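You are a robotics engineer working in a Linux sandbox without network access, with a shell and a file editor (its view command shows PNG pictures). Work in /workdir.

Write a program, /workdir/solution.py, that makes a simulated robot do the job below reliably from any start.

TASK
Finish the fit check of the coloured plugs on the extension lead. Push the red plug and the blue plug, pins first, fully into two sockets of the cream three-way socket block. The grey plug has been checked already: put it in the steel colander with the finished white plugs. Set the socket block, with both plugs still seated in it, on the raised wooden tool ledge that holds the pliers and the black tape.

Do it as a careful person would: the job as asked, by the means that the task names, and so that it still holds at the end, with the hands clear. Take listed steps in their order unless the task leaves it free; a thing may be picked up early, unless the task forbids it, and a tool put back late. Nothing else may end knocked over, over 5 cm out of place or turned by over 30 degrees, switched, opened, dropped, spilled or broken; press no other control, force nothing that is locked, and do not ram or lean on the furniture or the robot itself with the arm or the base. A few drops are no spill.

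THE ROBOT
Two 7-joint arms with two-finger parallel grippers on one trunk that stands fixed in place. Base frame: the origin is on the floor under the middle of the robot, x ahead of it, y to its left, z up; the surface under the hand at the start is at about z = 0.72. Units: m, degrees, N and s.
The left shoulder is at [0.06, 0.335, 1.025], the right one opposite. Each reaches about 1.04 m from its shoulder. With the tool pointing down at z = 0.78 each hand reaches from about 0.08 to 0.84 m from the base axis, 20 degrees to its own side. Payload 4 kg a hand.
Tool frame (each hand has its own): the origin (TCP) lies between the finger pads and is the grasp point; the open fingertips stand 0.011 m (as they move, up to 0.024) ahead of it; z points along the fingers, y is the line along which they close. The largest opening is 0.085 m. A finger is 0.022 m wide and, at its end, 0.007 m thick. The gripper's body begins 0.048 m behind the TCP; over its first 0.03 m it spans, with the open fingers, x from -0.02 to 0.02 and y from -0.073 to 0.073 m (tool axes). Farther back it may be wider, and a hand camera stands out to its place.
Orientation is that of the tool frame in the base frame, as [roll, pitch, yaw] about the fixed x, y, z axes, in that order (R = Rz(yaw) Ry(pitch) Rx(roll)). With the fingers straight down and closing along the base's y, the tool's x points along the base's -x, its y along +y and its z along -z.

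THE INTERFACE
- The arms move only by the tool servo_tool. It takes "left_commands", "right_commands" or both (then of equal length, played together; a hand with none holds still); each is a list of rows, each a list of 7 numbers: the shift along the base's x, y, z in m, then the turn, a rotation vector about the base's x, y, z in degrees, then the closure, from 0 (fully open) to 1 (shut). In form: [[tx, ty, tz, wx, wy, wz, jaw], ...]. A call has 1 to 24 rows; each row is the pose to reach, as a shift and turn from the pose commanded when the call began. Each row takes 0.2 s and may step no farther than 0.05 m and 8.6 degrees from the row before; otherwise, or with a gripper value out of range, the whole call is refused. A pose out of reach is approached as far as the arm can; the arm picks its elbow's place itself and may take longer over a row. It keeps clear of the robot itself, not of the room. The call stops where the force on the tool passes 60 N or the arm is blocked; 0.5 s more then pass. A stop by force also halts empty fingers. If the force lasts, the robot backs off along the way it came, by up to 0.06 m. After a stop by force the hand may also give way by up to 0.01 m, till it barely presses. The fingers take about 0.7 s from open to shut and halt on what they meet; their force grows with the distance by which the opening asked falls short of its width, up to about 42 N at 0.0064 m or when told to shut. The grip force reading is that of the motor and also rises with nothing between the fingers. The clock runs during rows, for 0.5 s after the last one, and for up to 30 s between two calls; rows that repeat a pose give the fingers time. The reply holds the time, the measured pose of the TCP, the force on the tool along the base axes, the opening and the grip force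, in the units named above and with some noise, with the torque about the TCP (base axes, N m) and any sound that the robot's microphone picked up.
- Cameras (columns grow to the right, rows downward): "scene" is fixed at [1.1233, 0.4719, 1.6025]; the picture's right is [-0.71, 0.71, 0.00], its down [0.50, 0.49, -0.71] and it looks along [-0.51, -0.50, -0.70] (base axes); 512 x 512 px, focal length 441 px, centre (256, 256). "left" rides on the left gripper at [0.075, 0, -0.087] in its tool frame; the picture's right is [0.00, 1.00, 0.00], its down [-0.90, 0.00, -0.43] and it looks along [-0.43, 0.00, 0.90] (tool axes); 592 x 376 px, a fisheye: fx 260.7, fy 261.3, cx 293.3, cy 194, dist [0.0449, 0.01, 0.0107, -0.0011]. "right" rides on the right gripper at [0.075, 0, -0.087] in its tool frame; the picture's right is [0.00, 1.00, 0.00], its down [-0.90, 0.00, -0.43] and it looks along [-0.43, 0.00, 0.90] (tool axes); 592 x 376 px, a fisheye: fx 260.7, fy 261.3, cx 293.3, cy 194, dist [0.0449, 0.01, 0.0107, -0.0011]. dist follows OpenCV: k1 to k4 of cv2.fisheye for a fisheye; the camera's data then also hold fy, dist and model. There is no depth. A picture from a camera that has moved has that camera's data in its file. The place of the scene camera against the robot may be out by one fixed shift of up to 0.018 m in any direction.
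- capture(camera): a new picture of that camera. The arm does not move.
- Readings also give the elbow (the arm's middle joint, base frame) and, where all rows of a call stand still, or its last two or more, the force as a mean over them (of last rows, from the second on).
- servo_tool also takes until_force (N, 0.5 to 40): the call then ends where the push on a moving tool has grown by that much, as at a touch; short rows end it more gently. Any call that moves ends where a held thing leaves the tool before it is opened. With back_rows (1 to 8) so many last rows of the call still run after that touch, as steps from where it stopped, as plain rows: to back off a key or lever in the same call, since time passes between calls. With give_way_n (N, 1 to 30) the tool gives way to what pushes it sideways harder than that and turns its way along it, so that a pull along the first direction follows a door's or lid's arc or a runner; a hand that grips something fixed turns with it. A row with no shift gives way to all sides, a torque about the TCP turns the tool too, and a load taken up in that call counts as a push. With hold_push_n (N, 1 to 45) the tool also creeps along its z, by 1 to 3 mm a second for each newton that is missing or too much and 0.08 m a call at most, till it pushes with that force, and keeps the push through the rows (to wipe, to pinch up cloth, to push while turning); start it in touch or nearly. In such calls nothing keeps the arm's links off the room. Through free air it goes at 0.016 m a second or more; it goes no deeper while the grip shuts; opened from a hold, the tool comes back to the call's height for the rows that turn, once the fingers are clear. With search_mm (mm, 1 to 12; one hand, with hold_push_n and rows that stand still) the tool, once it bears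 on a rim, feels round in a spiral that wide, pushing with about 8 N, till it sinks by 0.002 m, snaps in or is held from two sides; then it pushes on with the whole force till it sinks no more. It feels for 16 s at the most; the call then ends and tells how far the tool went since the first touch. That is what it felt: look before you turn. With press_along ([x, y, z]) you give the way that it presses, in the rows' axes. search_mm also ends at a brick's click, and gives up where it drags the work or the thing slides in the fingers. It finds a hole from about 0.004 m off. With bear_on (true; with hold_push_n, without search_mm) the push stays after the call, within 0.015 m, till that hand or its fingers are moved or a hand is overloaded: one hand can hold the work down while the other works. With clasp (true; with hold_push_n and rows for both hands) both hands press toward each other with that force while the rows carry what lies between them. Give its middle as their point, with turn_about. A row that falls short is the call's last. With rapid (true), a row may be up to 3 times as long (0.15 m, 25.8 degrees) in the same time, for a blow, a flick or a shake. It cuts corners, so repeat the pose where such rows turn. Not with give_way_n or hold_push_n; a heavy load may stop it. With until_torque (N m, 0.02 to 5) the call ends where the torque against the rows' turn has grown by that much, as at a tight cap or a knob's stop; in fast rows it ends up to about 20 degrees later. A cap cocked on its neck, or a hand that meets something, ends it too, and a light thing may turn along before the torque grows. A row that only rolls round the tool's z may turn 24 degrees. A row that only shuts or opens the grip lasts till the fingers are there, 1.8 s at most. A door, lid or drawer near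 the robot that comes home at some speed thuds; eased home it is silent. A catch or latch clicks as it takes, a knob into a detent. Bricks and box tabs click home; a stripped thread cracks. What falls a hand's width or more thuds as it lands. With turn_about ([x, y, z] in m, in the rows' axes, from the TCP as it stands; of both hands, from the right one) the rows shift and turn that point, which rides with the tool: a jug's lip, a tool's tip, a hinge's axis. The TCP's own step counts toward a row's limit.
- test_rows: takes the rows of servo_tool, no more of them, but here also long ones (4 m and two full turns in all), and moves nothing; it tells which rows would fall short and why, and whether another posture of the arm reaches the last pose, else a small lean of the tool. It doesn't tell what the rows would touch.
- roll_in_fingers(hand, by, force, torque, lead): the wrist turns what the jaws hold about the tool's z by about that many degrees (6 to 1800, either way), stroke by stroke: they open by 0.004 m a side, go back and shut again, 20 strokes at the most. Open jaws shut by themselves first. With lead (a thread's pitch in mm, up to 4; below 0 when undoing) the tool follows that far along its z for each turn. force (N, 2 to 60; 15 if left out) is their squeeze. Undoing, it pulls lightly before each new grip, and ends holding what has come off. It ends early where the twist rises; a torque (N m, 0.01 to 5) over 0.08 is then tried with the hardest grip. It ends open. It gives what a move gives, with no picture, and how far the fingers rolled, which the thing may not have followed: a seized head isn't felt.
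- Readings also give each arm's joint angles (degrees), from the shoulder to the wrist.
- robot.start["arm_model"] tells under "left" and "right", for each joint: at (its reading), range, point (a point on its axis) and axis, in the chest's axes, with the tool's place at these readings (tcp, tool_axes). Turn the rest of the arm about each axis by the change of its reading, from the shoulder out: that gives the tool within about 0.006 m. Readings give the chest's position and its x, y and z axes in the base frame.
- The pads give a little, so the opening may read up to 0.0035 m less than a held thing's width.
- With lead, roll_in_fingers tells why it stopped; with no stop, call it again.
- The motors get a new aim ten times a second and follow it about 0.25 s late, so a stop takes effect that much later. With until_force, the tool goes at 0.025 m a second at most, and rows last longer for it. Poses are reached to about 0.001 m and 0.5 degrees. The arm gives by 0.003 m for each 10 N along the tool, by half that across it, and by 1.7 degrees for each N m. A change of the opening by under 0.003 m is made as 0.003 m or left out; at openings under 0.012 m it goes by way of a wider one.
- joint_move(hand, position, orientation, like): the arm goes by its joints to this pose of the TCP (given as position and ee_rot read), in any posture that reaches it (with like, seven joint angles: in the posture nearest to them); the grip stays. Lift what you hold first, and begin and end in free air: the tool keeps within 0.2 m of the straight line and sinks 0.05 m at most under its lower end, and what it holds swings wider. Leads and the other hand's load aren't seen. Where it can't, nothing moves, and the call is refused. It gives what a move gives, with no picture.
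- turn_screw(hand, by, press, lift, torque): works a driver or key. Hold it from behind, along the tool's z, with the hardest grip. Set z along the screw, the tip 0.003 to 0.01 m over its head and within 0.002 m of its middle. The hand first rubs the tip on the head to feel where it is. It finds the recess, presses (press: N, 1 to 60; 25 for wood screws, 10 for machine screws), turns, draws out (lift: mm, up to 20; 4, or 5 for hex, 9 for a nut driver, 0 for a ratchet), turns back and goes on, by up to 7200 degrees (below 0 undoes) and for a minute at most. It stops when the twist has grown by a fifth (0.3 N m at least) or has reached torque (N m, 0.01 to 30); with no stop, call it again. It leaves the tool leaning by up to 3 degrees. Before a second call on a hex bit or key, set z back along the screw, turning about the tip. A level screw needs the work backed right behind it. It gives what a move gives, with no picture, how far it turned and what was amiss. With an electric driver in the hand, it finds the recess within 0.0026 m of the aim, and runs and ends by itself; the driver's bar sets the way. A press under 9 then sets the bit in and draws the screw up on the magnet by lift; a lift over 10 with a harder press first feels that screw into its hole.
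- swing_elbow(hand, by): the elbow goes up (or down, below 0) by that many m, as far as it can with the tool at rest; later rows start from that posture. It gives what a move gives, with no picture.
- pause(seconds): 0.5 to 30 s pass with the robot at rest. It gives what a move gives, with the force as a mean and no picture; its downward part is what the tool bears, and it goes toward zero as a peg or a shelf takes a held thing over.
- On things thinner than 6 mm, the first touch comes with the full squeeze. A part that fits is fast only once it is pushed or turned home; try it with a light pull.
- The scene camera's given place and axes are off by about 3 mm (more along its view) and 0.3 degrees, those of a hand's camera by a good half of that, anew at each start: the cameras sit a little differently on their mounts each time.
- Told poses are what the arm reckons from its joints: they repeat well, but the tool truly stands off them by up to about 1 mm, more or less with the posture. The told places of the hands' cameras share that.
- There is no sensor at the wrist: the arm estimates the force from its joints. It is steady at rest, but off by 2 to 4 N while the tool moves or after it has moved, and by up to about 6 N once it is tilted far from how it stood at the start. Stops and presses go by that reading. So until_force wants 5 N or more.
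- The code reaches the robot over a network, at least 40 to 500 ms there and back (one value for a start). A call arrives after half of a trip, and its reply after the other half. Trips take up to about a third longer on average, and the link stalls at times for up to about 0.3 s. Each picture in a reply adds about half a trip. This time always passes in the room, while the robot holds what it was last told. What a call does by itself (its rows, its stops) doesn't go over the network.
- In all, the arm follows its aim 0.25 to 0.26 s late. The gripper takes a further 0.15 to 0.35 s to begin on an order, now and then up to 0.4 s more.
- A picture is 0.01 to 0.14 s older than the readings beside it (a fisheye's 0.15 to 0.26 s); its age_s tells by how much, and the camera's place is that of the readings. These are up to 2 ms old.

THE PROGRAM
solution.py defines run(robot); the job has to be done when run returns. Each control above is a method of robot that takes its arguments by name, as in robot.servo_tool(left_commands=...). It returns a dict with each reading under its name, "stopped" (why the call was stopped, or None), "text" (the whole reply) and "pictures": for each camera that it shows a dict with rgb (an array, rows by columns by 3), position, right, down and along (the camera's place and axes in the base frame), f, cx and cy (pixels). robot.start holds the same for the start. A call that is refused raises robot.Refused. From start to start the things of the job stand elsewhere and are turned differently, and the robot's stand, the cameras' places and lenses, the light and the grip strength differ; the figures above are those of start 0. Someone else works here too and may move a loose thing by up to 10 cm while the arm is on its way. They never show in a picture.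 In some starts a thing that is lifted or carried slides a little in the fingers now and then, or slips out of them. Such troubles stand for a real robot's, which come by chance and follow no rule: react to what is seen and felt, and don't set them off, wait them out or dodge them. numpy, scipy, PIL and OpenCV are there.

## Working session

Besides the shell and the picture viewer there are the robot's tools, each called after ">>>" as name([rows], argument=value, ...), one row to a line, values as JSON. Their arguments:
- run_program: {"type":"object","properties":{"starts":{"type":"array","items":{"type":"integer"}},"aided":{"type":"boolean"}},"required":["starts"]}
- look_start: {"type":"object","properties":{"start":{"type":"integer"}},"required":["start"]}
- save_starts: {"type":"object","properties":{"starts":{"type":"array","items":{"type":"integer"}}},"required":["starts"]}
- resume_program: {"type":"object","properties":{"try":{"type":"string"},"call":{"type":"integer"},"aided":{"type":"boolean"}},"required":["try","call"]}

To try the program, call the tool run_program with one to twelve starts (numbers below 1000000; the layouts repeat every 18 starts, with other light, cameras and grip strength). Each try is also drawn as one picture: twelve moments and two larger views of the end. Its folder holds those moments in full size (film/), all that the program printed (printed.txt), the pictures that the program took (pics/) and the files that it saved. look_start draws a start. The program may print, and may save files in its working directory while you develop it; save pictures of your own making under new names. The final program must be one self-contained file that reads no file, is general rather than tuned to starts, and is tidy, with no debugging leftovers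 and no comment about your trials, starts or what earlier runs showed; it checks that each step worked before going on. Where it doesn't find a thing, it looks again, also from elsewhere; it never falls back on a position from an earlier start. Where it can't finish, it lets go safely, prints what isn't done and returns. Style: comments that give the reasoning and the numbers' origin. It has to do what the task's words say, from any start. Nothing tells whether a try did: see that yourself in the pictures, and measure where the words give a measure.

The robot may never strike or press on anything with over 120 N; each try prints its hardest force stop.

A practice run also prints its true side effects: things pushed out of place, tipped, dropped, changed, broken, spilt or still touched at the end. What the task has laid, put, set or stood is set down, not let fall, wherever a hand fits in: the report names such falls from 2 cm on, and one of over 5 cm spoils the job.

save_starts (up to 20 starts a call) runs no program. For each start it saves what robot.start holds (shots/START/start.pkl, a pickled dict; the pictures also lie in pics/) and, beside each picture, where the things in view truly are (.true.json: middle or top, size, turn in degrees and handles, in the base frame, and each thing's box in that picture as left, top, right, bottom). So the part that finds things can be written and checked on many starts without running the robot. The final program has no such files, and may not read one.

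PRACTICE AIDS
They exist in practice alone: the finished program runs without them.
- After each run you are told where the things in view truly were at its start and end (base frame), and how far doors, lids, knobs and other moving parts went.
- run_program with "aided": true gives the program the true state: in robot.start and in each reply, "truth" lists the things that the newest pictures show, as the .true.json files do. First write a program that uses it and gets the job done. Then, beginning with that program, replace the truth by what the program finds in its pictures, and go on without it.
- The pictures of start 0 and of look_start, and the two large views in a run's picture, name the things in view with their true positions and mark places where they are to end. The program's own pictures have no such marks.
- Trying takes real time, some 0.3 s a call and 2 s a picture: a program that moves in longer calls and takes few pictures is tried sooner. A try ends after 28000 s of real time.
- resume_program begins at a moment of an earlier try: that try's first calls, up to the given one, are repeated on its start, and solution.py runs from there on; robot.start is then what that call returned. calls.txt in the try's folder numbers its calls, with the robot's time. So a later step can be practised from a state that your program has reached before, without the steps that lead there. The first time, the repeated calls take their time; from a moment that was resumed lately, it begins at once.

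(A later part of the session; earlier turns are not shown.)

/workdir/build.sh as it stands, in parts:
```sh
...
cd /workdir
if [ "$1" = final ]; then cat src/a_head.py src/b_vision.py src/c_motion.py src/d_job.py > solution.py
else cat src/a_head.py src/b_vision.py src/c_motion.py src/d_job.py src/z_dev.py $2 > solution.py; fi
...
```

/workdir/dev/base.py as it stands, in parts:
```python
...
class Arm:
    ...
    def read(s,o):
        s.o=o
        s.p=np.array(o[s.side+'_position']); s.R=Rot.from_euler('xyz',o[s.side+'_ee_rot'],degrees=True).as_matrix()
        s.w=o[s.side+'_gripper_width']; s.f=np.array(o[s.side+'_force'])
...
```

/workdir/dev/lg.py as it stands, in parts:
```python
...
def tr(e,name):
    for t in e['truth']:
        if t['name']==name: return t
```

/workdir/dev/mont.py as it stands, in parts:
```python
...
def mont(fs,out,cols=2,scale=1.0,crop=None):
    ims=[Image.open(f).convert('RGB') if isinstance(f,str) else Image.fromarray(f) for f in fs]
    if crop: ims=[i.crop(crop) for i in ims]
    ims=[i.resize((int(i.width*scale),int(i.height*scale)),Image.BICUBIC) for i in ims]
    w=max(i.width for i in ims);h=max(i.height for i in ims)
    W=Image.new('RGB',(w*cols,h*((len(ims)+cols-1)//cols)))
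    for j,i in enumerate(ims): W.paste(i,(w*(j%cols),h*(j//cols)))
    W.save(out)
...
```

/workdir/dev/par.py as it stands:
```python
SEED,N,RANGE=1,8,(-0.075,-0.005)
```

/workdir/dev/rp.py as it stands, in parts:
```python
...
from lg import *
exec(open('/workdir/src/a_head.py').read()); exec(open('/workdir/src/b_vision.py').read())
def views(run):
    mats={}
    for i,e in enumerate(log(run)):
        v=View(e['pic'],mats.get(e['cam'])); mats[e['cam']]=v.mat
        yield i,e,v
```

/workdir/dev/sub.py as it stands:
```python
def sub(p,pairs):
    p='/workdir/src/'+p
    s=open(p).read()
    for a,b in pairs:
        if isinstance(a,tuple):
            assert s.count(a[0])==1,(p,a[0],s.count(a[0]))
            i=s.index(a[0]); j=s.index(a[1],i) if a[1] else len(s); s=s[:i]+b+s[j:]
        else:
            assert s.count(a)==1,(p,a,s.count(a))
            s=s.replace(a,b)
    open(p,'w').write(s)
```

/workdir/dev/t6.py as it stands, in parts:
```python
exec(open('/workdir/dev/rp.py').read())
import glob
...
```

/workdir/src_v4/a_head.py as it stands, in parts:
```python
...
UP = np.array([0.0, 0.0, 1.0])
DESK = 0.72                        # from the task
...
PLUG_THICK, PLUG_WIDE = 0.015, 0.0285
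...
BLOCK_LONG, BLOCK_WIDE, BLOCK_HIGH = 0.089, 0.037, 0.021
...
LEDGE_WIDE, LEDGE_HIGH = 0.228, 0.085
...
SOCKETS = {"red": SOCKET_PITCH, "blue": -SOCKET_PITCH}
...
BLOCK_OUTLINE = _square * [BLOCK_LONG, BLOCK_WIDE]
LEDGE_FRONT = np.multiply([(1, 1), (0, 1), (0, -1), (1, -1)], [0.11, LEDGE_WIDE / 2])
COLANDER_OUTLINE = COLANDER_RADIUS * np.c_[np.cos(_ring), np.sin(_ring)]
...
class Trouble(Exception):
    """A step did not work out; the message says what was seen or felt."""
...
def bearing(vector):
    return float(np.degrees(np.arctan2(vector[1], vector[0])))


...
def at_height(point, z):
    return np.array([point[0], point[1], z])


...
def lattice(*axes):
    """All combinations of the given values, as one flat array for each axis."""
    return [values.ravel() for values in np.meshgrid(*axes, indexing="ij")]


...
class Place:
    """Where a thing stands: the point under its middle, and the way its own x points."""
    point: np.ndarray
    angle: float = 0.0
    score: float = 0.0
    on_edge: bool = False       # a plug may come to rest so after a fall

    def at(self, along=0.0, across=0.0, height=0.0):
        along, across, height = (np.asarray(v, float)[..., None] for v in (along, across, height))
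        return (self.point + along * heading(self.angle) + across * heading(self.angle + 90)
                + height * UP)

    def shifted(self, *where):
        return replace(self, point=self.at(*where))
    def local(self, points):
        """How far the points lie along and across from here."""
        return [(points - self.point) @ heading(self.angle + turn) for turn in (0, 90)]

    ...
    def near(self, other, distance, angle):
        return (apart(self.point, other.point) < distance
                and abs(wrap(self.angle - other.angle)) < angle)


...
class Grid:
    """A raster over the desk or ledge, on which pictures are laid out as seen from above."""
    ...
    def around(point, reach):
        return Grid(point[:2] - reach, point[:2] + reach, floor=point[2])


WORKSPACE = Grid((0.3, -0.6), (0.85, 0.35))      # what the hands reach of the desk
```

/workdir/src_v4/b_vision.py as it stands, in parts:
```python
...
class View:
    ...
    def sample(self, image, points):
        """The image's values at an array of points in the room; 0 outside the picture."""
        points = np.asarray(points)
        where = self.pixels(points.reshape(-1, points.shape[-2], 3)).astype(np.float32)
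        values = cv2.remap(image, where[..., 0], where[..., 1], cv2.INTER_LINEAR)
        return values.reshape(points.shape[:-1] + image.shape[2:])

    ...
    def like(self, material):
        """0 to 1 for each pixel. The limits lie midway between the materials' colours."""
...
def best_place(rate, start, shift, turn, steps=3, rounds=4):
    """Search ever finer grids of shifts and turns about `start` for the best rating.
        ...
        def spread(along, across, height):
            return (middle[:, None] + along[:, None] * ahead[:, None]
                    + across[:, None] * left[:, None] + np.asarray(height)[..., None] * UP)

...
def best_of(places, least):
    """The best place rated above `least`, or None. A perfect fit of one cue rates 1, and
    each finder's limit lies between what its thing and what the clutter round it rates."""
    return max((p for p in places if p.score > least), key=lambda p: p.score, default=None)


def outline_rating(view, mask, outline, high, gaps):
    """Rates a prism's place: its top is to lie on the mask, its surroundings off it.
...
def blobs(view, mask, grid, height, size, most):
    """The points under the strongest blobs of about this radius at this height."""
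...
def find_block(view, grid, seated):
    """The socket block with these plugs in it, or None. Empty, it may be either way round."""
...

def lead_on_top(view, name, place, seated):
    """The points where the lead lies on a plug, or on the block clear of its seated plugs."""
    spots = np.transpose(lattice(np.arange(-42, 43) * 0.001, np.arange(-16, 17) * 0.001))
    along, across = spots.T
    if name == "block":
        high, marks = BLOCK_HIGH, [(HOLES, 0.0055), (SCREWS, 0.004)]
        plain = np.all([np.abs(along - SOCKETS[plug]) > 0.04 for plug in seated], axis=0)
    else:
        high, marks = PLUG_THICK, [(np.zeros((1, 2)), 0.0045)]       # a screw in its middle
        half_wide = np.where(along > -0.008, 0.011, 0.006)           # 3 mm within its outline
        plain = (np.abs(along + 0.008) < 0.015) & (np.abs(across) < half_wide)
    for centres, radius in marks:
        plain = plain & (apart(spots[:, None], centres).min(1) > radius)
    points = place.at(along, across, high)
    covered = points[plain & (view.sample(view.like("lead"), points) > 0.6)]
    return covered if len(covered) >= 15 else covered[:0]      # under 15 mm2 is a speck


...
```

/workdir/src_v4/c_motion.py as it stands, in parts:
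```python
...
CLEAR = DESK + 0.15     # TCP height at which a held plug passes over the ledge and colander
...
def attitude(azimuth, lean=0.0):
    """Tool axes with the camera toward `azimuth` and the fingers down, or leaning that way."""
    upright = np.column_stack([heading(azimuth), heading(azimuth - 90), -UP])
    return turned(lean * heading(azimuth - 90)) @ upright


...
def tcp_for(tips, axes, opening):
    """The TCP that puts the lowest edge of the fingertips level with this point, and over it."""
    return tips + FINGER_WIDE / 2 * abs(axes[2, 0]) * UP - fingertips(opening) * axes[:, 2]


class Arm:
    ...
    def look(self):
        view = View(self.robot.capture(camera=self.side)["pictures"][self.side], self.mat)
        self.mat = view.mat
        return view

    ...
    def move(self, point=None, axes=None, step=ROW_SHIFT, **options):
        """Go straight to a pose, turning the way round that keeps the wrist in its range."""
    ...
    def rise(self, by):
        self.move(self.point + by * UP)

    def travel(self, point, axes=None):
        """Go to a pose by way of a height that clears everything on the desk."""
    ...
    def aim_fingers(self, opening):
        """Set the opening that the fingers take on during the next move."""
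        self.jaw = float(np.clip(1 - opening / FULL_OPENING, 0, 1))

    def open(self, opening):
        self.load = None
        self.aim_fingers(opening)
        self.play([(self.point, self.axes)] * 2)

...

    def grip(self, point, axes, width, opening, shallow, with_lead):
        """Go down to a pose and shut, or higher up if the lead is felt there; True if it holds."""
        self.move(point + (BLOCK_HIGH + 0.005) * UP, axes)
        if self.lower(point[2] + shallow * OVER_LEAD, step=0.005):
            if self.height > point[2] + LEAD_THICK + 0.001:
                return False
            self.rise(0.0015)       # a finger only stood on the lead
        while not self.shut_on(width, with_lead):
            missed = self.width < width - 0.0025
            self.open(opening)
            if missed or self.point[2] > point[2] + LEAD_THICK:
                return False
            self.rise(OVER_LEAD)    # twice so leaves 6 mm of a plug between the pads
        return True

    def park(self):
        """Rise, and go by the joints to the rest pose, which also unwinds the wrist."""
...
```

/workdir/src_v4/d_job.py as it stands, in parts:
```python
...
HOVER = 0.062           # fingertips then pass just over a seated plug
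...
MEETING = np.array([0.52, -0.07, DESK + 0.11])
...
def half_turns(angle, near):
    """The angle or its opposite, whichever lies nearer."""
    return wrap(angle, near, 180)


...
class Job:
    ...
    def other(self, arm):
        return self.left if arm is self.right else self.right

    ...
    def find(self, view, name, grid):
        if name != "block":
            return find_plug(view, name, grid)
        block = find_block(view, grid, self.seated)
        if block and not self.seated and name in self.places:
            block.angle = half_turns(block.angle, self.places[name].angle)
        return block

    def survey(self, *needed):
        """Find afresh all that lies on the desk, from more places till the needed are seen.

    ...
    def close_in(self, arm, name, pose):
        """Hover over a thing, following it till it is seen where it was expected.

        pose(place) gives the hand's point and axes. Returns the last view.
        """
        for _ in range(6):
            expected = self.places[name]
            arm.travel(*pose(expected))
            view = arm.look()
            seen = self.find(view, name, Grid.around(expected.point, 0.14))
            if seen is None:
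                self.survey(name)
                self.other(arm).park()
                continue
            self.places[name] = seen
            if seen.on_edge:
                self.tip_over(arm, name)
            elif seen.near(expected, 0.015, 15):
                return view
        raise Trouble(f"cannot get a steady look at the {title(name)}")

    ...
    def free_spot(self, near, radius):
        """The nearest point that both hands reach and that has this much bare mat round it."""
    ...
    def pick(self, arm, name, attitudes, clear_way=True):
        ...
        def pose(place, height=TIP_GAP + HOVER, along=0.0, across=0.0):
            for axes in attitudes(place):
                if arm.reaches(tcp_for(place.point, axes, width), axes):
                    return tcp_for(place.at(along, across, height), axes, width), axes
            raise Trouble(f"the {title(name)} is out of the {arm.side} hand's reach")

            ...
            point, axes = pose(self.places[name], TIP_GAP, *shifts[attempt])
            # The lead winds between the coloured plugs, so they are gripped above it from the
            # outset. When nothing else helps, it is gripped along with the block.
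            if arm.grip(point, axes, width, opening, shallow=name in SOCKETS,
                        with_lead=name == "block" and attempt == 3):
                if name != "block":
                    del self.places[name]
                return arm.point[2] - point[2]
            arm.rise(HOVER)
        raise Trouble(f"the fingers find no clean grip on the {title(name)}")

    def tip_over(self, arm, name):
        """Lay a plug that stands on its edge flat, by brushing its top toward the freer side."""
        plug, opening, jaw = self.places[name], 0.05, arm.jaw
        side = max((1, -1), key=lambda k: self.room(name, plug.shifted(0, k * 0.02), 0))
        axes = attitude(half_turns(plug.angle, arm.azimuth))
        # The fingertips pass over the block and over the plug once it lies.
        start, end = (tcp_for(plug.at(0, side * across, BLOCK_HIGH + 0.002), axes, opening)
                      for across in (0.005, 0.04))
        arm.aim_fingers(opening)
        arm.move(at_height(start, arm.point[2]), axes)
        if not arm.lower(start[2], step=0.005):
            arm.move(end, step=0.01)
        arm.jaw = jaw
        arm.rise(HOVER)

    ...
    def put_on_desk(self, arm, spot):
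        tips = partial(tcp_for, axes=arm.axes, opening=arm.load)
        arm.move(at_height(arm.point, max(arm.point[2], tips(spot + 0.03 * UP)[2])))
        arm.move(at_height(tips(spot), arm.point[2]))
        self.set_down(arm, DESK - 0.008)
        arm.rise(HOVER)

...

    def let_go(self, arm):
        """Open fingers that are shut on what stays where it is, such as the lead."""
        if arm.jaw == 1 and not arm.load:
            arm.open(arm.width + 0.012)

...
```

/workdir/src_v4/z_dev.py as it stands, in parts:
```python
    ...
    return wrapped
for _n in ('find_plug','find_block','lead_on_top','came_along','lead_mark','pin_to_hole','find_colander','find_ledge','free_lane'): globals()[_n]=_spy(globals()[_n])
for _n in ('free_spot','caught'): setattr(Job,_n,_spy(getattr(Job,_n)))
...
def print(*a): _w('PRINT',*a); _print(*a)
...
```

>>> resume_program(try="031_start953871", call=107, aided=true)

```text
start 953871: the program ran to its end; ended at 423 s after 98 calls; force stops 0; side effects: socket block was dropped, not set down; picture: runs/032_start953871/film.png
truly, at the start (base frame, m): red plug middle [0.5, 0.075, 0.727], turned -90.0 degrees; three-way socket block middle [0.463, -0.11, 0.73], turned -178.0 degrees; blue plug middle [0.5, -0.025, 0.727], turned -90.0 degrees; grey plug middle [0.55, -0.25, 0.727], turned -90.0 degrees; steel colander middle [0.775, -0.144, 0.763], turned -117.0 degrees; tool ledge top [0.6, 0.325, 0.805], turned -90.0 degrees; pliers handle middle [0.597, 0.294, 0.81], turned to 0.0 degrees (shut 0.0, open 36.0); steel pliers middle [0.602, 0.282, 0.809], turned -90.0 degrees; insulating tape roll middle [0.664, 0.321, 0.814], turned -70.0 degrees; glass cup middle [0.716, 0.289, 0.839], turned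 -90.0 degrees; extension cord middle [0.464, 0.123, 0.678]; black screwdriver middle [0.616, 0.37, 0.814], turned 95.0 degrees; plug cover middle [0.683, 0.12, 0.731], turned 48.0 degrees; green plug middle [0.53, -0.4, 0.727], turned -90.0 degrees; lead plug middle [0.683, 0.12, 0.724], turned 48.0 degrees; white plug middle [0.737, 0.12, 0.761], turned 172.0 degrees
truly, at the end (base frame, m): red plug middle [0.551, 0.125, 0.742], turned 115.0 degrees; three-way socket block middle [0.567, 0.155, 0.744], turned 115.0 degrees; blue plug middle [0.601, 0.15, 0.742], turned 115.0 degrees; grey plug middle [0.761, -0.145, 0.744], turned -95.0 degrees; steel colander middle [0.775, -0.144, 0.763], turned -117.0 degrees; tool ledge top [0.6, 0.325, 0.805], turned -90.0 degrees; black screwdriver middle [0.616, 0.37, 0.814], turned 95.0 degrees; pliers handle middle [0.597, 0.294, 0.81], turned to 0.0 degrees (shut 0.0, open 36.0); steel pliers middle [0.602, 0.282, 0.809], turned -90.0 degrees; insulating tape roll middle [0.664, 0.321, 0.814], turned -70.0 degrees; green plug middle [0.53, -0.4, 0.727], turned -90.0 degrees; glass cup middle [0.716, 0.289, 0.839], turned -90.0 degrees; orange tester screwdriver middle [0.66, -0.434, 0.726], turned 0.0 degrees; extension cord middle [0.467, 0.146, 0.676]
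truly, parts that move: pliers handle turns from 0 (shut) to 36 (open) degrees: 0 at the start, 0 to 0 on the way, 0 at the end; right box flap turns from 0 (shut) to 212 (open) degrees: 212 at the start, 212 to 212 on the way, 212 at the end; left box flap turns from 0 (shut) to 204 (open) degrees: 204 at the start, 204 to 204 on the way, 204 at the end
DROP -0.066 [([0.513, 0.127, 0.735], -8.0, 0)]
DROP -0.016 [([0.535, 0.163, 0.735], -54.0, 0)]
DROP -0.022 [([0.567, 0.155, 0.744], 115.0, 95)]
cannot see the socket block [([0.567, 0.155, 0.744], 115.0, 95)]
cannot see the socket block [([0.567, 0.155, 0.744], 115.0, 95)]
```

>>> resume_program(try="031_start917152", call=107, aided=true)

```text
start 917152: the program ran to its end; ended at 383 s after 92 calls; force stops 2, the hardest at 64 N; side effects: socket block was dropped, not set down; picture: runs/033_start917152/film.png
truly, at the start (base frame, m): red plug middle [0.45, -0.025, 0.727], turned -90.0 degrees; three-way socket block middle [0.429, -0.209, 0.73], turned 34.0 degrees; blue plug middle [0.45, -0.125, 0.727], turned -90.0 degrees; grey plug middle [0.5, -0.35, 0.727], turned -90.0 degrees; steel colander middle [0.725, -0.244, 0.763], turned -117.0 degrees; tool ledge top [0.55, 0.225, 0.805], turned -90.0 degrees; pliers handle middle [0.547, 0.194, 0.81], turned to 0.0 degrees (shut 0.0, open 36.0); steel pliers middle [0.552, 0.182, 0.809], turned -90.0 degrees; insulating tape roll middle [0.614, 0.221, 0.814], turned -70.0 degrees; glass cup middle [0.666, 0.189, 0.839], turned -90.0 degrees; black screwdriver middle [0.566, 0.27, 0.814], turned 95.0 degrees; green plug middle [0.48, -0.5, 0.727], turned -90.0 degrees; extension cord middle [0.422, -0.007, 0.692]; white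 plug middle [0.697, -0.3, 0.737], turned 85.0 degrees; plug cover middle [0.633, 0.02, 0.731], turned 48.0 degrees; orange tester screwdriver middle [0.61, -0.534, 0.726], turned 0.0 degrees
truly, at the end (base frame, m): red plug middle [0.482, 0.075, 0.754], turned 108.0 degrees; three-way socket block middle [0.509, 0.081, 0.734], turned -72.0 degrees; blue plug middle [0.535, 0.093, 0.754], turned 108.0 degrees; grey plug middle [0.709, -0.246, 0.741], turned -95.0 degrees; steel colander middle [0.725, -0.244, 0.763], turned -117.0 degrees; tool ledge top [0.55, 0.225, 0.805], turned -90.0 degrees; black screwdriver middle [0.566, 0.27, 0.814], turned 95.0 degrees; green plug middle [0.48, -0.5, 0.727], turned -90.0 degrees; pliers handle middle [0.547, 0.193, 0.81], turned to -0.7 degrees (shut 0.0, open 36.0); insulating tape roll middle [0.614, 0.221, 0.814], turned -70.0 degrees; steel pliers middle [0.552, 0.182, 0.809], turned -89.0 degrees; orange tester screwdriver middle [0.61, -0.534, 0.726], turned 0.0 degrees; glass cup middle [0.666, 0.189, 0.839], turned -90.0 degrees; white plug middle [0.697, -0.3, 0.737], turned 85.0 degrees; white plug middle [0.678, -0.259, 0.732], turned -151.0 degrees; white plug middle [0.672, -0.221, 0.74], turned 161.0 degrees
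truly, parts that move: pliers handle turns from 0 (shut) to 36 (open) degrees: 0 at the start, -0.7 to 0 on the way, -0.7 at the end; right box flap turns from 0 (shut) to 212 (open) degrees: 212 at the start, 212 to 212 on the way, 212 at the end; left box flap turns from 0 (shut) to 204 (open) degrees: 204 at the start, 204 to 204 on the way, 204 at the end
DROP -0.066 [([0.472, 0.025, 0.734], -35.0, 4)]
a held thing slipped out near the left hand [([0.467, 0.032, 0.735], -11.0, 7)]
DROP -0.016 [([0.509, 0.081, 0.734], -72.0, 10)]
the left arm was stopped: stopped in row 1 (left hand): the force on the tool passed its limit at 64 N (the readings are from after the stop); the commanded pose is now the measured one [([0.509, 0.081, 0.734], -72.0, 10)]
the left arm was stopped: stopped in row 1 (left hand): the force on the tool passed its limit at 61 N (the readings are from after the stop); the commanded pose is now the measured one [([0.509, 0.081, 0.734], -72.0, 10)]
```

>>> resume_program(try="031_start61448", call=107, aided=true)

```text
start 61448: the program ran to its end; ended at 505 s after 141 calls; force stops 0; side effects: socket block was dropped, not set down; three-way socket block was let fall 10 cm into its place; picture: runs/034_start61448/film.png
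truly, at the start (base frame, m): red plug middle [0.55, 0.025, 0.727], turned -90.0 degrees; three-way socket block middle [0.583, -0.186, 0.73], turned 169.0 degrees; blue plug middle [0.55, -0.075, 0.727], turned -90.0 degrees; grey plug middle [0.6, -0.3, 0.727], turned -90.0 degrees; steel colander middle [0.825, -0.194, 0.763], turned -117.0 degrees; tool ledge top [0.65, 0.275, 0.805], turned -90.0 degrees; pliers handle middle [0.647, 0.244, 0.81], turned to 0.0 degrees (shut 0.0, open 36.0); steel pliers middle [0.652, 0.232, 0.809], turned -90.0 degrees; insulating tape roll middle [0.714, 0.271, 0.814], turned -70.0 degrees; black screwdriver middle [0.666, 0.32, 0.814], turned 95.0 degrees; extension cord middle [0.516, 0.09, 0.674]; glass cup middle [0.766, 0.239, 0.839], turned -90.0 degrees
truly, at the end (base frame, m): red plug middle [0.502, 0.051, 0.737], turned -143.0 degrees; three-way socket block middle [0.513, 0.083, 0.745], turned -143.0 degrees; blue plug middle [0.487, 0.105, 0.742], turned -143.0 degrees; grey plug middle [0.806, -0.191, 0.738], turned -93.0 degrees; steel colander middle [0.825, -0.194, 0.763], turned -117.0 degrees; tool ledge top [0.65, 0.275, 0.805], turned -90.0 degrees; black screwdriver middle [0.666, 0.32, 0.814], turned 95.0 degrees; green plug middle [0.58, -0.45, 0.727], turned -90.0 degrees; pliers handle middle [0.647, 0.244, 0.81], turned to 0.0 degrees (shut 0.0, open 36.0); steel pliers middle [0.652, 0.232, 0.809], turned -90.0 degrees; insulating tape roll middle [0.714, 0.271, 0.814], turned -70.0 degrees; orange tester screwdriver middle [0.71, -0.484, 0.726], turned 0.0 degrees; glass cup middle [0.766, 0.239, 0.839], turned -90.0 degrees
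truly, parts that move: pliers handle turns from 0 (shut) to 36 (open) degrees: 0 at the start, 0 to 0 on the way, 0 at the end; right box flap turns from 0 (shut) to 212 (open) degrees: 212 at the start, 212 to 212 on the way, 212 at the end; left box flap turns from 0 (shut) to 204 (open) degrees: 204 at the start, 204 to 204 on the way, 204 at the end
DROP -0.066 [([0.567, 0.087, 0.735], 1.0, 1)]
DROP -0.016 [([0.558, 0.116, 0.735], 9.0, 6)]
DROP -0.022 [([0.557, 0.123, 0.734], 7.0, 4)]
DROP -0.057 [([0.554, 0.103, 0.735], 3.0, 1)]
DROP -0.04 [([0.513, 0.083, 0.745], -143.0, 104)]
cannot see the socket block [([0.513, 0.083, 0.745], -143.0, 104)]
cannot see the socket block [([0.513, 0.083, 0.745], -143.0, 104)]
```

```bash
cd /workdir && python3 - <<'E'
exec(open('/workdir/dev/sub.py').read())
sub('b_vision.py',[
('''def lead_on_top(''','''def find_toppled(view, grid):
    """The block lying on its side (its x the way that both plugs stick out), or None."""
    cream, plugs = view.like("cream"), np.maximum(view.like("red"), view.like("blue"))
    body = outline_rating(view, cream, SIDE_OUTLINE, BLOCK_WIDE, (0.002, 0.004))
    inside = lattice(BLOCK_HIGH / 2 + np.array([0.006, 0.016, 0.026]),
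                     np.add.outer(list(SOCKETS.values()), [-0.005, 0.005]).ravel(), [PLUG_WIDE])

    def rate(spread):
        return body(spread) + view.sample(plugs, spread(*inside)).mean(1)

    rough = [best_place(rate, Place(seed), 0.03, 180, steps=5, rounds=2)
             for seed in blobs(view, cream, grid, BLOCK_WIDE, 0.015, 8)]
    place = best_of([best_place(rate, place, 0.004, 6) for place in rough], 1.3)
    return place and replace(place, on_edge=True)


def lead_on_top('''),
])
sub('a_head.py',[
('''LEDGE_FRONT =''','''SIDE_OUTLINE = _square * [BLOCK_HIGH, BLOCK_LONG]                 # the block on its side
LEDGE_FRONT ='''),
('# a plug may come to rest so after a fall','# a thing may come to rest so after a fall'),
])
E
cat > /tmp/v4.py <<'E'
exec(open('/workdir/dev/rp.py').read().replace("b_vision.py').read()","b_vision.py').read().replace('rough], 1.3)','rough], 0.3)')"))
from mont import mont
import time
ims=[]
for run in ('032_start953871','034_start61448','033_start917152'):
    seen=set()
    for i,e,v in views(run):
        t=tr(e,'three-way socket block')
        if not t: continue
        key=(tuple(np.round(v.origin,2)),tuple(t['centre']))
        if key in seen: continue
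        seen.add(key)
        t0=time.time(); p=find_toppled(v,WORKSPACE); dt=time.time()-t0
        b=find_block(v,WORKSPACE,['red','blue'])
        print(run[:3],i,e['cam'],np.round(v.origin,2),t['centre'],t['tilt'],'T',p and (np.round(p.point[:2],3),round(p.angle),round(p.score,2)),'U',b and round(b.score,2),round(dt,2))
        if t['tilt']>60 and np.abs(v.origin[1]+0.2)<0.02 or t['tilt']>60 and e['cam']=='left': ims.append(e['pic']['rgb'])
mont(ims[:4],'/workdir/pics/top1.png',2,1.25,crop=(0,0,592,260))
E
python3 /tmp/v4.py
```

```text
032 0 left [0.42 0.25 1.09] [0.464, -0.11, 0.73] 0 T (array([ 0.467, -0.301]), -119, 0.86) U 1.23 1.86
032 1 left [0.46 0.33 1.09] [0.464, -0.11, 0.73] 0 T (array([ 0.427, -0.177]), 72, 0.68) U 1.37 1.57
032 2 right [ 0.63 -0.2   1.09] [0.464, -0.11, 0.73] 0 T (array([ 0.48 , -0.106]), 178, 1.28) U 1.36 1.62
032 3 left [ 0.47 -0.18  0.89] [0.464, -0.11, 0.73] 0 T (array([ 0.434, -0.108]), 86, 0.98) U 1.9 1.71
032 4 left [0.46 0.33 1.09] [0.513, 0.127, 0.735] 0 T (array([0.766, 0.067]), -160, 0.65) U 1.2 1.64
032 5 right [ 0.64 -0.2   1.09] [0.513, 0.127, 0.735] 0 T (array([0.522, 0.089]), 176, 0.85) U 1.12 1.69
032 6 left [0.5  0.05 0.89] [0.513, 0.127, 0.735] 0 T (array([0.49 , 0.131]), -8, 1.16) U 1.89 1.75
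032 7 left [0.46 0.33 1.09] [0.535, 0.163, 0.735] 0 T (array([0.525, 0.172]), -61, 1.17) U 1.24 1.86
032 8 right [ 0.64 -0.2   1.09] [0.535, 0.163, 0.735] 0 T (array([0.549, 0.144]), 120, 1.49) U 1.31 1.67
032 9 left [0.47 0.12 0.89] [0.535, 0.163, 0.735] 0 T (array([0.558, 0.152]), 126, 1.09) U 1.85 1.64
032 10 left [0.46 0.33 1.09] [0.567, 0.155, 0.744] 95 T (array([0.566, 0.149]), -63, 1.83) U None 1.77
032 11 right [ 0.64 -0.2   1.09] [0.567, 0.155, 0.744] 95 T (array([0.567, 0.159]), -64, 1.99) U None 1.74
032 12 right [ 0.54 -0.05  1.09] [0.567, 0.155, 0.744] 95 T (array([0.568, 0.156]), -64, 2.0) U None 1.52
032 13 right [ 0.54 -0.38  1.09] [0.567, 0.155, 0.744] 95 T (array([0.574, 0.148]), -83, 1.36) U None 1.64
032 14 right [ 0.74 -0.05  1.09] [0.567, 0.155, 0.744] 95 T (array([0.565, 0.158]), -64, 1.99) U None 1.54
032 15 right [ 0.76 -0.35  1.09] [0.567, 0.155, 0.744] 95 T (array([0.568, 0.161]), -64, 1.92) U None 1.53
032 17 right [ 0.63 -0.2   1.09] [0.567, 0.155, 0.744] 95 T (array([0.568, 0.159]), -64, 1.98) U None 1.74
034 0 left [0.42 0.25 1.09] [0.582, -0.185, 0.73] 0 T (array([ 0.557, -0.187]), -13, 1.29) U 1.03 1.64
034 1 left [0.52 0.29 1.09] [0.582, -0.185, 0.73] 0 T (array([ 0.581, -0.268]), 60, 0.97) U 0.96 1.32
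034 2 right [ 0.63 -0.2   1.09] [0.582, -0.185, 0.73] 0 T (array([ 0.607, -0.188]), 166, 1.08) U 1.49 1.83
034 3 left [ 0.58 -0.21  0.92] [0.582, -0.185, 0.73] 0 T (array([ 0.56 , -0.179]), -12, 1.06) U 1.78 1.38
034 4 left [0.52 0.29 1.09] [0.567, 0.087, 0.735] 1 T (array([ 0.578, -0.272]), 59, 0.74) U 1.11 1.4
034 5 right [ 0.63 -0.2   1.09] [0.567, 0.087, 0.735] 1 T (array([0.546, 0.034]), 100, 0.82) U 1.1 1.45
034 6 left [0.57 0.02 0.89] [0.567, 0.087, 0.735] 1 T (array([ 0.437, -0.037]), -76, 0.67) U 1.59 1.3
034 7 left [0.52 0.29 1.09] [0.558, 0.116, 0.735] 6 T (array([ 0.577, -0.272]), -120, 0.73) U None 1.16
034 8 right [ 0.63 -0.2   1.09] [0.558, 0.116, 0.735] 6 T (array([0.593, 0.067]), 92, 0.8) U 1.19 1.3
034 9 left [0.57 0.05 0.89] [0.558, 0.116, 0.735] 6 T (array([0.536, 0.118]), 9, 1.17) U 1.56 1.3
034 10 left [0.52 0.29 1.09] [0.557, 0.123, 0.734] 4 T (array([0.446, 0.221]), 175, 0.6) U None 1.75
034 11 right [ 0.64 -0.2   1.09] [0.557, 0.123, 0.734] 4 T (array([0.59, 0.08]), 96, 0.8) U 1.03 1.72
034 12 left [0.57 0.05 0.89] [0.557, 0.123, 0.734] 4 T (array([0.581, 0.139]), -172, 0.9) U 1.58 1.2
034 13 left [0.52 0.29 1.09] [0.554, 0.103, 0.735] 1 T (array([ 0.576, -0.269]), -120, 0.7) U 1.08 1.67
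034 14 right [ 0.64 -0.2   1.09] [0.554, 0.103, 0.735] 1 T (array([0.584, 0.056]), 92, 0.81) U 1.07 1.66
034 15 left [0.56 0.03 0.89] [0.554, 0.103, 0.735] 1 T (array([ 0.437, -0.024]), 106, 0.69) U 1.49 1.41
034 16 left [0.51 0.29 1.09] [0.513, 0.083, 0.745] 104 T (array([0.506, 0.095]), -164, 1.01) U None 1.37
034 17 right [ 0.63 -0.2   1.09] [0.513, 0.083, 0.745] 104 T (array([0.511, 0.078]), -163, 1.87) U None 1.96
034 18 right [ 0.54 -0.05  1.09] [0.513, 0.083, 0.745] 104 T (array([0.509, 0.085]), -163, 1.97) U None 1.4
034 19 right [ 0.53 -0.38  1.09] [0.513, 0.083, 0.745] 104 T (array([0.515, 0.074]), -166, 1.89) U None 1.45
034 20 right [ 0.73 -0.05  1.09] [0.513, 0.083, 0.745] 104 T (array([0.509, 0.081]), -162, 1.44) U None 1.33
034 21 right [ 0.75 -0.35  1.09] [0.513, 0.083, 0.745] 104 T (array([0.511, 0.078]), -162, 1.77) U None 1.59
034 24 right [ 0.53 -0.05  1.09] [0.513, 0.083, 0.745] 104 T (array([0.509, 0.085]), -163, 1.98) U None 1.79
034 26 right [ 0.74 -0.05  1.09] [0.513, 0.083, 0.745] 104 T (array([0.51 , 0.079]), -160, 1.41) U None 1.75
033 0 left [0.43 0.25 1.09] [0.427, -0.21, 0.73] 0 T (array([ 0.654, -0.422]), -129, 0.81) U 1.1 1.67
033 1 left [0.42 0.23 1.09] [0.427, -0.21, 0.73] 0 T (array([ 0.719, -0.033]), -160, 0.71) U 1.12 1.36
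033 2 right [ 0.64 -0.2   1.09] [0.427, -0.21, 0.73] 0 T (array([ 0.441, -0.199]), -155, 1.3) U 1.35 1.25
033 3 left [ 0.47 -0.27  0.89] [0.427, -0.21, 0.73] 0 T (array([ 0.407, -0.219]), 32, 1.2) U 1.98 1.16
033 4 left [0.42 0.23 1.09] [0.472, 0.025, 0.734] 4 T (array([0.329, 0.341]), -174, 0.69) U 1.21 1.31
033 5 right [ 0.64 -0.2   1.09] [0.472, 0.025, 0.734] 4 T (array([0.737, 0.119]), 90, 0.81) U 1.34 1.19
033 6 left [ 0.43 -0.03  0.89] [0.472, 0.025, 0.734] 4 T (array([0.461, 0.044]), -35, 1.2) U 1.99 1.23
033 7 left [0.42 0.23 1.09] [0.467, 0.032, 0.735] 7 T (array([0.756, 0.007]), -141, 0.66) U 1.09 1.14
033 8 right [ 0.64 -0.2   1.09] [0.467, 0.032, 0.735] 7 T (array([0.484, 0.028]), 148, 1.17) U 1.21 1.19
033 9 left [ 0.45 -0.03  0.89] [0.467, 0.032, 0.735] 7 T (array([0.281, 0.176]), -179, 0.93) U 1.94 0.85
033 10 left [0.42 0.23 1.09] [0.509, 0.081, 0.734] 10 T (array([0.33 , 0.338]), -175, 0.68) U 1.03 0.88
033 11 right [ 0.63 -0.2   1.09] [0.509, 0.081, 0.734] 10 T (array([0.52 , 0.063]), 108, 1.58) U 1.12 0.87
033 12 left [0.44 0.07 0.91] [0.509, 0.081, 0.734] 10 T (array([ 0.808, -0.251]), -118, 0.66) U 1.45 0.86
033 15 left [0.44 0.06 0.91] [0.509, 0.081, 0.734] 10 T (array([ 0.751, -0.168]), -122, 0.55) U 1.44 0.85
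```

View /workdir/pics/top1.png

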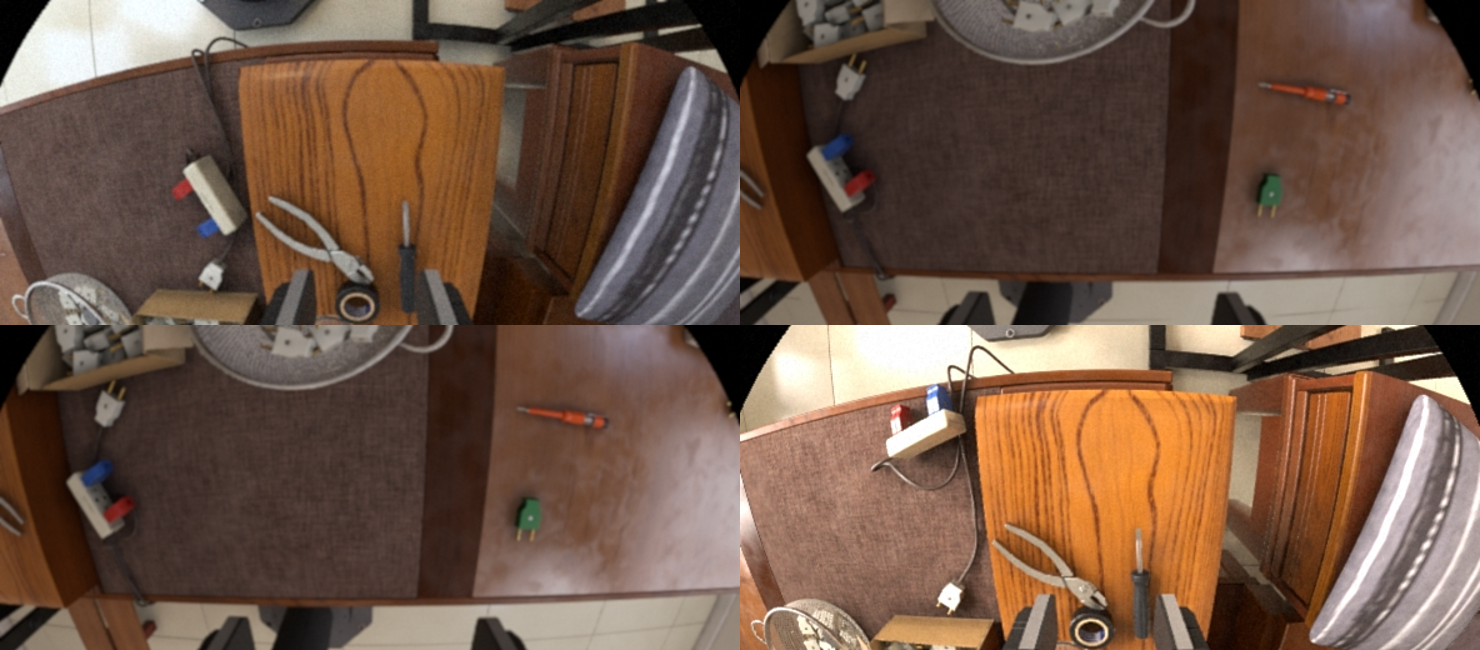

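```bash
cd /workdir && python3 - <<'E'
exec(open('/workdir/dev/sub.py').read())
sub('b_vision.py',[('for place in rough], 1.3)','for place in rough], 1.5)')])
sub('c_motion.py',[
('def grip(self, point, axes, width, opening, shallow, with_lead):','def grip(self, point, axes, width, opening, shallow=False, with_lead=False):'),
])
sub('d_job.py',[
('''            block.angle = half_turns(block.angle, self.places[name].angle)
        return block
''','''            block.angle = half_turns(block.angle, self.places[name].angle)
        if block is None and self.ledge:      # it has been carried, so it may have fallen
            return find_toppled(view, grid)
        return block
'''),
('''            if seen.on_edge:
                self.tip_over(arm, name)
''','''            if name == "block" and (seen.on_edge or self.cramped(seen)):
                self.retrieve(arm, seen)
            elif seen.on_edge:
                self.tip_over(arm, name)
'''),
('''    def let_go(self, arm):''','''    def cramped(self, block):
        """Whether the gripper's body would meet the ledge in the usual grip on the block."""
        if self.ledge is None or block.point[2] > DESK:
            return False
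        corners = block.at(*lattice([-0.025, 0.025], [-0.073, 0.073]))
        return self.ledge.local(corners)[1].max() > -LEDGE_WIDE / 2

    def retrieve(self, arm, block):
        """Take a fallen block by the plug farther from the ledge, and stand it in the open."""
        if block.on_edge:       # 75 degrees of the way up, it drops onto its base by itself
            along, height, lean = BLOCK_HIGH / 2 + 0.02, 0.01, 75
        else:
            along, height, lean = 0.0, BLOCK_HIGH + 0.009, 0
            block = replace(block, angle=half_turns(block.angle + 90, -90))
        tips = min(block.at(along, list(SOCKETS.values()), height), key=lambda point: point[1])
        axes, opening = attitude(block.angle), PLUG_THICK + 0.018
        point = tcp_for(tips, axes, PLUG_THICK)
        arm.aim_fingers(opening)
        arm.move(at_height(point, arm.point[2]), axes)
        if not arm.grip(point, axes, PLUG_THICK, opening):
            raise Trouble("the fingers find no plug to take the fallen socket block by")
        spot = self.free_spot(MEETING, BLOCK_LONG)
        azimuth = bearing(spot - arm.shoulder) / 2      # the forearm keeps off ledge and trunk
        arm.rise(0.03)
        arm.move(at_height(spot, arm.point[2]), attitude(azimuth), step=0.03)
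        arm.move(axes=attitude(azimuth, lean))
        self.put_on_desk(arm, spot)
        arm.move(axes=attitude(azimuth))
        self.survey("block")
        self.other(arm).park()

    def let_go(self, arm):'''),
])
E
sed -i "s/'find_plug','find_block',/'find_plug','find_block','find_toppled',/" src/z_dev.py
echo "SEED,N,RANGE=1,0,(-0.075,-0.005)" > dev/par.py; ./build.sh dev "dev/par.py dev/drop.py"; for r in 032_start953871 034_start61448 033_start917152; do grep -A4 "PRINT DROP" runs/$r/log.txt | tail -4 | cut -c1-100; tail -1 runs/$r/calls.txt;  sed -n '107,109p' runs/$r/calls.txt; done
```

```text
1466 solution.py
64 347.8 L park<recover [0.5044, 0.197, 0.9405] w 0.0411 f -0.3 
65 352.2 L park<recover [0.4496, 0.4202, 0.9997] w 0.0411 f 0.5 [-13, 15, 1, 98, 0, 67, 148]
66 354.4 L travel<look_from<look_from [0.5396, 0.3323, 1.0001] w 0.0411 f 0.4 
67 PIC 10 left look_from<look_from<ledge_views
205 422.9 s joint_move
107 209.3 s joint_move
108 210.9 s servo_tool
109 211.9 s joint_move
105 418.8 L park<recover [0.5551, 0.1308, 0.9393] w 0.041 f -1.6 
106 423.6 L park<recover [0.4509, 0.4197, 1.0002] w 0.041 f -1.1 [-14, 15, -1, 98, 0, 67, 148]
107 426.5 L travel<look_from<look_from [0.5891, 0.286, 1.0007] w 0.041 f 1.6 
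108 PIC 16 left look_from<look_from<ledge_views
248 505.4 s joint_move
107 201.0 s joint_move
108 202.5 s servo_tool
109 203.6 s joint_move
62 323.6 L park<recover [0.4597, 0.1051, 0.9405] w 0.0412 f -0.2 
63 328.9 L park<recover [0.4499, 0.4208, 1.0] w 0.0412 f -0.2 [-13, 15, 0, 97, 0, 67, 148]
64 330.8 L travel<look_from<look_from [0.4965, 0.2327, 0.9997] w 0.0412 f 0.9 
65 PIC 10 left look_from<look_from<ledge_views
199 382.7 s joint_move
107 195.8 s joint_move
108 198.1 s servo_tool
109 199.0 s joint_move
```

```bash
cd /workdir && python3 - <<'E'
exec(open('/workdir/dev/sub.py').read())
sub('d_job.py',[
(('''        for _ in range(6):
            expected = self.places[name]''','''        raise Trouble(f"cannot get a steady look at the {title'''),
'''        jaw = arm.jaw
        for _ in range(6):
            expected, arm.jaw = self.places[name], jaw
            point, axes = pose(expected)
            if self.cramped(expected):
                point = point + (LEDGE_HIGH + 0.01 - HOVER) * UP
            arm.travel(point, axes)
            view = arm.look()
            seen = self.find(view, name, Grid.around(expected.point, 0.14))
            if seen and name == "block" and (seen.on_edge or self.cramped(seen)):
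                self.retrieve(arm, seen)
                seen = None
            if seen is None:
                self.survey(name)
                self.other(arm).park()
                continue
            self.places[name] = seen
            if seen.on_edge:
                self.tip_over(arm, name)
            elif seen.near(expected, 0.015, 15) and not self.cramped(expected):
                return view
'''),
("plug, opening, jaw = self.places[name], 0.05, arm.jaw","plug, opening = self.places[name], 0.05"),
("        arm.jaw = jaw\n        arm.rise(HOVER)","        arm.rise(HOVER)"),
("BLOCK_HIGH / 2 + 0.02, 0.01, 75","BLOCK_HIGH / 2 + 0.02, 0.014, 75"),
('''        arm.move(at_height(point, arm.point[2]), axes)
        if not arm.grip(point, axes, PLUG_THICK''','''        arm.move(at_height(arm.point, CLEAR - 0.025))
        arm.move(at_height(point, arm.point[2]), axes)
        if not arm.grip(point, axes, PLUG_THICK'''),
('''        arm.move(axes=attitude(azimuth))
        self.survey("block")
        self.other(arm).park()
''','''        arm.move(axes=attitude(azimuth))
'''),
])
E
./build.sh dev "dev/par.py dev/drop.py"
```

```text
1469 solution.py
```

>>> resume_program(try="032_start953871", call=172, aided=true)

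```text
start 953871: the program ran to its end; ended at 463 s after 53 calls; force stops 0; side effects: none; picture: runs/035_start953871/film.png
truly, at the start (base frame, m): red plug middle [0.5, 0.075, 0.727], turned -90.0 degrees; three-way socket block middle [0.463, -0.11, 0.73], turned -178.0 degrees; blue plug middle [0.5, -0.025, 0.727], turned -90.0 degrees; grey plug middle [0.55, -0.25, 0.727], turned -90.0 degrees; steel colander middle [0.775, -0.144, 0.763], turned -117.0 degrees; tool ledge top [0.6, 0.325, 0.805], turned -90.0 degrees; pliers handle middle [0.597, 0.294, 0.81], turned to 0.0 degrees (shut 0.0, open 36.0); steel pliers middle [0.602, 0.282, 0.809], turned -90.0 degrees; insulating tape roll middle [0.664, 0.321, 0.814], turned -70.0 degrees; glass cup middle [0.716, 0.289, 0.839], turned -90.0 degrees; extension cord middle [0.464, 0.123, 0.678]; black screwdriver middle [0.616, 0.37, 0.814], turned 95.0 degrees; plug cover middle [0.683, 0.12, 0.731], turned 48.0 degrees; green plug middle [0.53, -0.4, 0.727], turned -90.0 degrees; lead plug middle [0.683, 0.12, 0.724], turned 48.0 degrees; white plug middle [0.737, 0.12, 0.761], turned 172.0 degrees
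truly, at the end (base frame, m): red plug middle [0.505, 0.295, 0.836], turned 1.0 degrees; three-way socket block middle [0.505, 0.323, 0.815], turned 1.0 degrees; blue plug middle [0.504, 0.351, 0.836], turned 1.0 degrees; grey plug middle [0.761, -0.145, 0.744], turned -95.0 degrees; steel colander middle [0.775, -0.144, 0.763], turned -117.0 degrees; tool ledge top [0.6, 0.325, 0.805], turned -90.0 degrees; black screwdriver middle [0.616, 0.37, 0.814], turned 95.0 degrees; pliers handle middle [0.597, 0.294, 0.81], turned to 0.0 degrees (shut 0.0, open 36.0); steel pliers middle [0.602, 0.282, 0.809], turned -90.0 degrees; insulating tape roll middle [0.664, 0.321, 0.814], turned -70.0 degrees; green plug middle [0.53, -0.4, 0.727], turned -90.0 degrees; glass cup middle [0.716, 0.289, 0.839], turned -90.0 degrees; orange tester screwdriver middle [0.66, -0.434, 0.726], turned 0.0 degrees; extension cord middle [0.463, 0.126, 0.688]
truly, parts that move: pliers handle turns from 0 (shut) to 36 (open) degrees: 0 at the start, 0 to 0 on the way, 0 at the end; left box flap turns from 0 (shut) to 204 (open) degrees: 204 at the start, 204 to 204 on the way, 204 at the end
DONE [([0.505, 0.323, 0.815], 1.0, 0)]
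```

>>> resume_program(try="034_start61448", call=213, aided=true)

```text
start 61448: the program ran to its end; ended at 472 s after 31 calls; force stops 0; side effects: none; picture: runs/036_start61448/film.png
truly, at the start (base frame, m): red plug middle [0.55, 0.025, 0.727], turned -90.0 degrees; three-way socket block middle [0.583, -0.186, 0.73], turned 169.0 degrees; blue plug middle [0.55, -0.075, 0.727], turned -90.0 degrees; grey plug middle [0.6, -0.3, 0.727], turned -90.0 degrees; steel colander middle [0.825, -0.194, 0.763], turned -117.0 degrees; tool ledge top [0.65, 0.275, 0.805], turned -90.0 degrees; pliers handle middle [0.647, 0.244, 0.81], turned to 0.0 degrees (shut 0.0, open 36.0); steel pliers middle [0.652, 0.232, 0.809], turned -90.0 degrees; insulating tape roll middle [0.714, 0.271, 0.814], turned -70.0 degrees; black screwdriver middle [0.666, 0.32, 0.814], turned 95.0 degrees; extension cord middle [0.516, 0.09, 0.674]; glass cup middle [0.766, 0.239, 0.839], turned -90.0 degrees
truly, at the end (base frame, m): red plug middle [0.555, 0.247, 0.836], turned 0.0 degrees; three-way socket block middle [0.555, 0.275, 0.815], turned 0.0 degrees; blue plug middle [0.554, 0.303, 0.836], turned 0.0 degrees; grey plug middle [0.806, -0.191, 0.738], turned -93.0 degrees; steel colander middle [0.825, -0.194, 0.763], turned -117.0 degrees; tool ledge top [0.65, 0.275, 0.805], turned -90.0 degrees; black screwdriver middle [0.666, 0.32, 0.814], turned 95.0 degrees; green plug middle [0.58, -0.45, 0.727], turned -90.0 degrees; pliers handle middle [0.647, 0.244, 0.81], turned to 0.0 degrees (shut 0.0, open 36.0); steel pliers middle [0.652, 0.232, 0.809], turned -90.0 degrees; insulating tape roll middle [0.714, 0.271, 0.814], turned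 -70.0 degrees; orange tester screwdriver middle [0.71, -0.484, 0.726], turned 0.0 degrees; glass cup middle [0.766, 0.239, 0.839], turned -90.0 degrees; extension cord middle [0.501, 0.121, 0.685]
truly, parts that move: pliers handle turns from 0 (shut) to 36 (open) degrees: 0 at the start, 0 to 0 on the way, 0 at the end; left box flap turns from 0 (shut) to 204 (open) degrees: 204 at the start, 204 to 204 on the way, 204 at the end; right box flap turns from 0 (shut) to 212 (open) degrees: 212 at the start, 212 to 212 on the way, 212 at the end
DONE [([0.555, 0.275, 0.815], 0.0, 0)]
```

>>> resume_program(try="033_start917152", call=170, aided=true)

```text
start 917152: the program ran to its end; ended at 380 s after 30 calls; force stops 0; side effects: spare was dropped, not set down; picture: runs/037_start917152/film.png
truly, at the start (base frame, m): red plug middle [0.45, -0.025, 0.727], turned -90.0 degrees; three-way socket block middle [0.429, -0.209, 0.73], turned 34.0 degrees; blue plug middle [0.45, -0.125, 0.727], turned -90.0 degrees; grey plug middle [0.5, -0.35, 0.727], turned -90.0 degrees; steel colander middle [0.725, -0.244, 0.763], turned -117.0 degrees; tool ledge top [0.55, 0.225, 0.805], turned -90.0 degrees; pliers handle middle [0.547, 0.194, 0.81], turned to 0.0 degrees (shut 0.0, open 36.0); steel pliers middle [0.552, 0.182, 0.809], turned -90.0 degrees; insulating tape roll middle [0.614, 0.221, 0.814], turned -70.0 degrees; glass cup middle [0.666, 0.189, 0.839], turned -90.0 degrees; black screwdriver middle [0.566, 0.27, 0.814], turned 95.0 degrees; green plug middle [0.48, -0.5, 0.727], turned -90.0 degrees; extension cord middle [0.422, -0.007, 0.692]; white plug middle [0.697, -0.3, 0.737], turned 85.0 degrees; plug cover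 middle [0.633, 0.02, 0.731], turned 48.0 degrees; orange tester screwdriver middle [0.61, -0.534, 0.726], turned 0.0 degrees
truly, at the end (base frame, m): red plug middle [0.46, 0.193, 0.836], turned 179.0 degrees; three-way socket block middle [0.46, 0.221, 0.815], turned -1.0 degrees; blue plug middle [0.462, 0.249, 0.836], turned 179.0 degrees; grey plug middle [0.709, -0.246, 0.741], turned -95.0 degrees; steel colander middle [0.725, -0.244, 0.763], turned -117.0 degrees; tool ledge top [0.55, 0.225, 0.805], turned -90.0 degrees; black screwdriver middle [0.566, 0.27, 0.814], turned 95.0 degrees; green plug middle [0.48, -0.5, 0.727], turned -90.0 degrees; pliers handle middle [0.547, 0.194, 0.81], turned to 0.0 degrees (shut 0.0, open 36.0); insulating tape roll middle [0.614, 0.221, 0.814], turned -70.0 degrees; steel pliers middle [0.552, 0.182, 0.809], turned -90.0 degrees; orange tester screwdriver middle [0.61, -0.534, 0.726], turned 0.0 degrees; glass cup middle [0.666, 0.189, 0.839], turned -90.0 degrees; white plug middle [0.697, -0.3, 0.737], turned 85.0 degrees; white plug middle [0.678, -0.259, 0.732], turned -151.0 degrees; white plug middle [0.672, -0.221, 0.74], turned 161.0 degrees
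truly, parts that move: pliers handle turns from 0 (shut) to 36 (open) degrees: 0 at the start, 0 to 0 on the way, 0 at the end; left box flap turns from 0 (shut) to 204 (open) degrees: 204 at the start, 204 to 204 on the way, 204 at the end; right box flap turns from 0 (shut) to 212 (open) degrees: 212 at the start, 212 to 212 on the way, 212 at the end
DONE [([0.46, 0.221, 0.815], -1.0, 0)]
```

```bash
cd /workdir && for r in 035_start953871 036_start61448 037_start917152; do echo == $r; grep -n -E "retrieve|toppled|T three|PRINT" runs/$r/log.txt | cut -c1-125 | head -22; done
```

```text
== 035_start953871
16:      = find_toppled Place([0.5672 0.16  ] -64.2 s1.99)
23:      = find_toppled Place([0.5671 0.1529] -62.4 s2.00)
24:16 381.9 L retrieve<close_in<uncover [0.5678, 0.1604, 0.8459] w 0.0332 f 0.4 
25:17 383.0 L retrieve<close_in<uncover [0.5568, 0.1131, 0.845] w 0.0332 f 0.6 
26:18 384.4 L grip<retrieve<close_in [0.5572, 0.1135, 0.7856] w 0.0332 f 0.9 
27:19 386.4 L lower<grip<retrieve [0.5569, 0.1137, 0.759] w 0.0332 f 0.9 
30:21 390.1 L rise<retrieve<close_in [0.5562, 0.1132, 0.7881] w 0.0152 f -0.1 
31:22 393.0 L retrieve<close_in<uncover [0.5191, -0.0685, 0.7887] w 0.0152 f -0.8 
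32:23 396.3 L retrieve<close_in<uncover [0.519, -0.068, 0.7891] w 0.0152 f -4.0 
33:24 397.2 L put_on_desk<retrieve<close_in [0.5193, -0.068, 0.7888] w 0.0152 f -4.2 
34:25 398.2 L put_on_desk<retrieve<close_in [0.4971, -0.0604, 0.789] w 0.0152 f -1.4 
37:28 403.5 L rise<put_on_desk<retrieve [0.4973, -0.0595, 0.8369] w 0.026 f -2.9 
38:29 406.7 L retrieve<close_in<uncover [0.498, -0.0597, 0.8368] w 0.026 f 1.3 
44:      T three-way [0.509, -0.035, 0.735] -20.0 0
69:      T three-way [0.505, 0.323, 0.815] 1.0 0
73:PRINT DONE [([0.505, 0.323, 0.815], 1.0, 0)]
== 036_start61448
8:      T three-way [0.554, 0.111, 0.735] -5.0 0
41:      T three-way [0.555, 0.275, 0.815] 0.0 0
45:PRINT DONE [([0.555, 0.275, 0.815], 0.0, 0)]
== 037_start917152
7:      T three-way [0.453, 0.02, 0.736] -42.0 10
40:      T three-way [0.46, 0.221, 0.815] -1.0 0
44:PRINT DONE [([0.46, 0.221, 0.815], -1.0, 0)]
```

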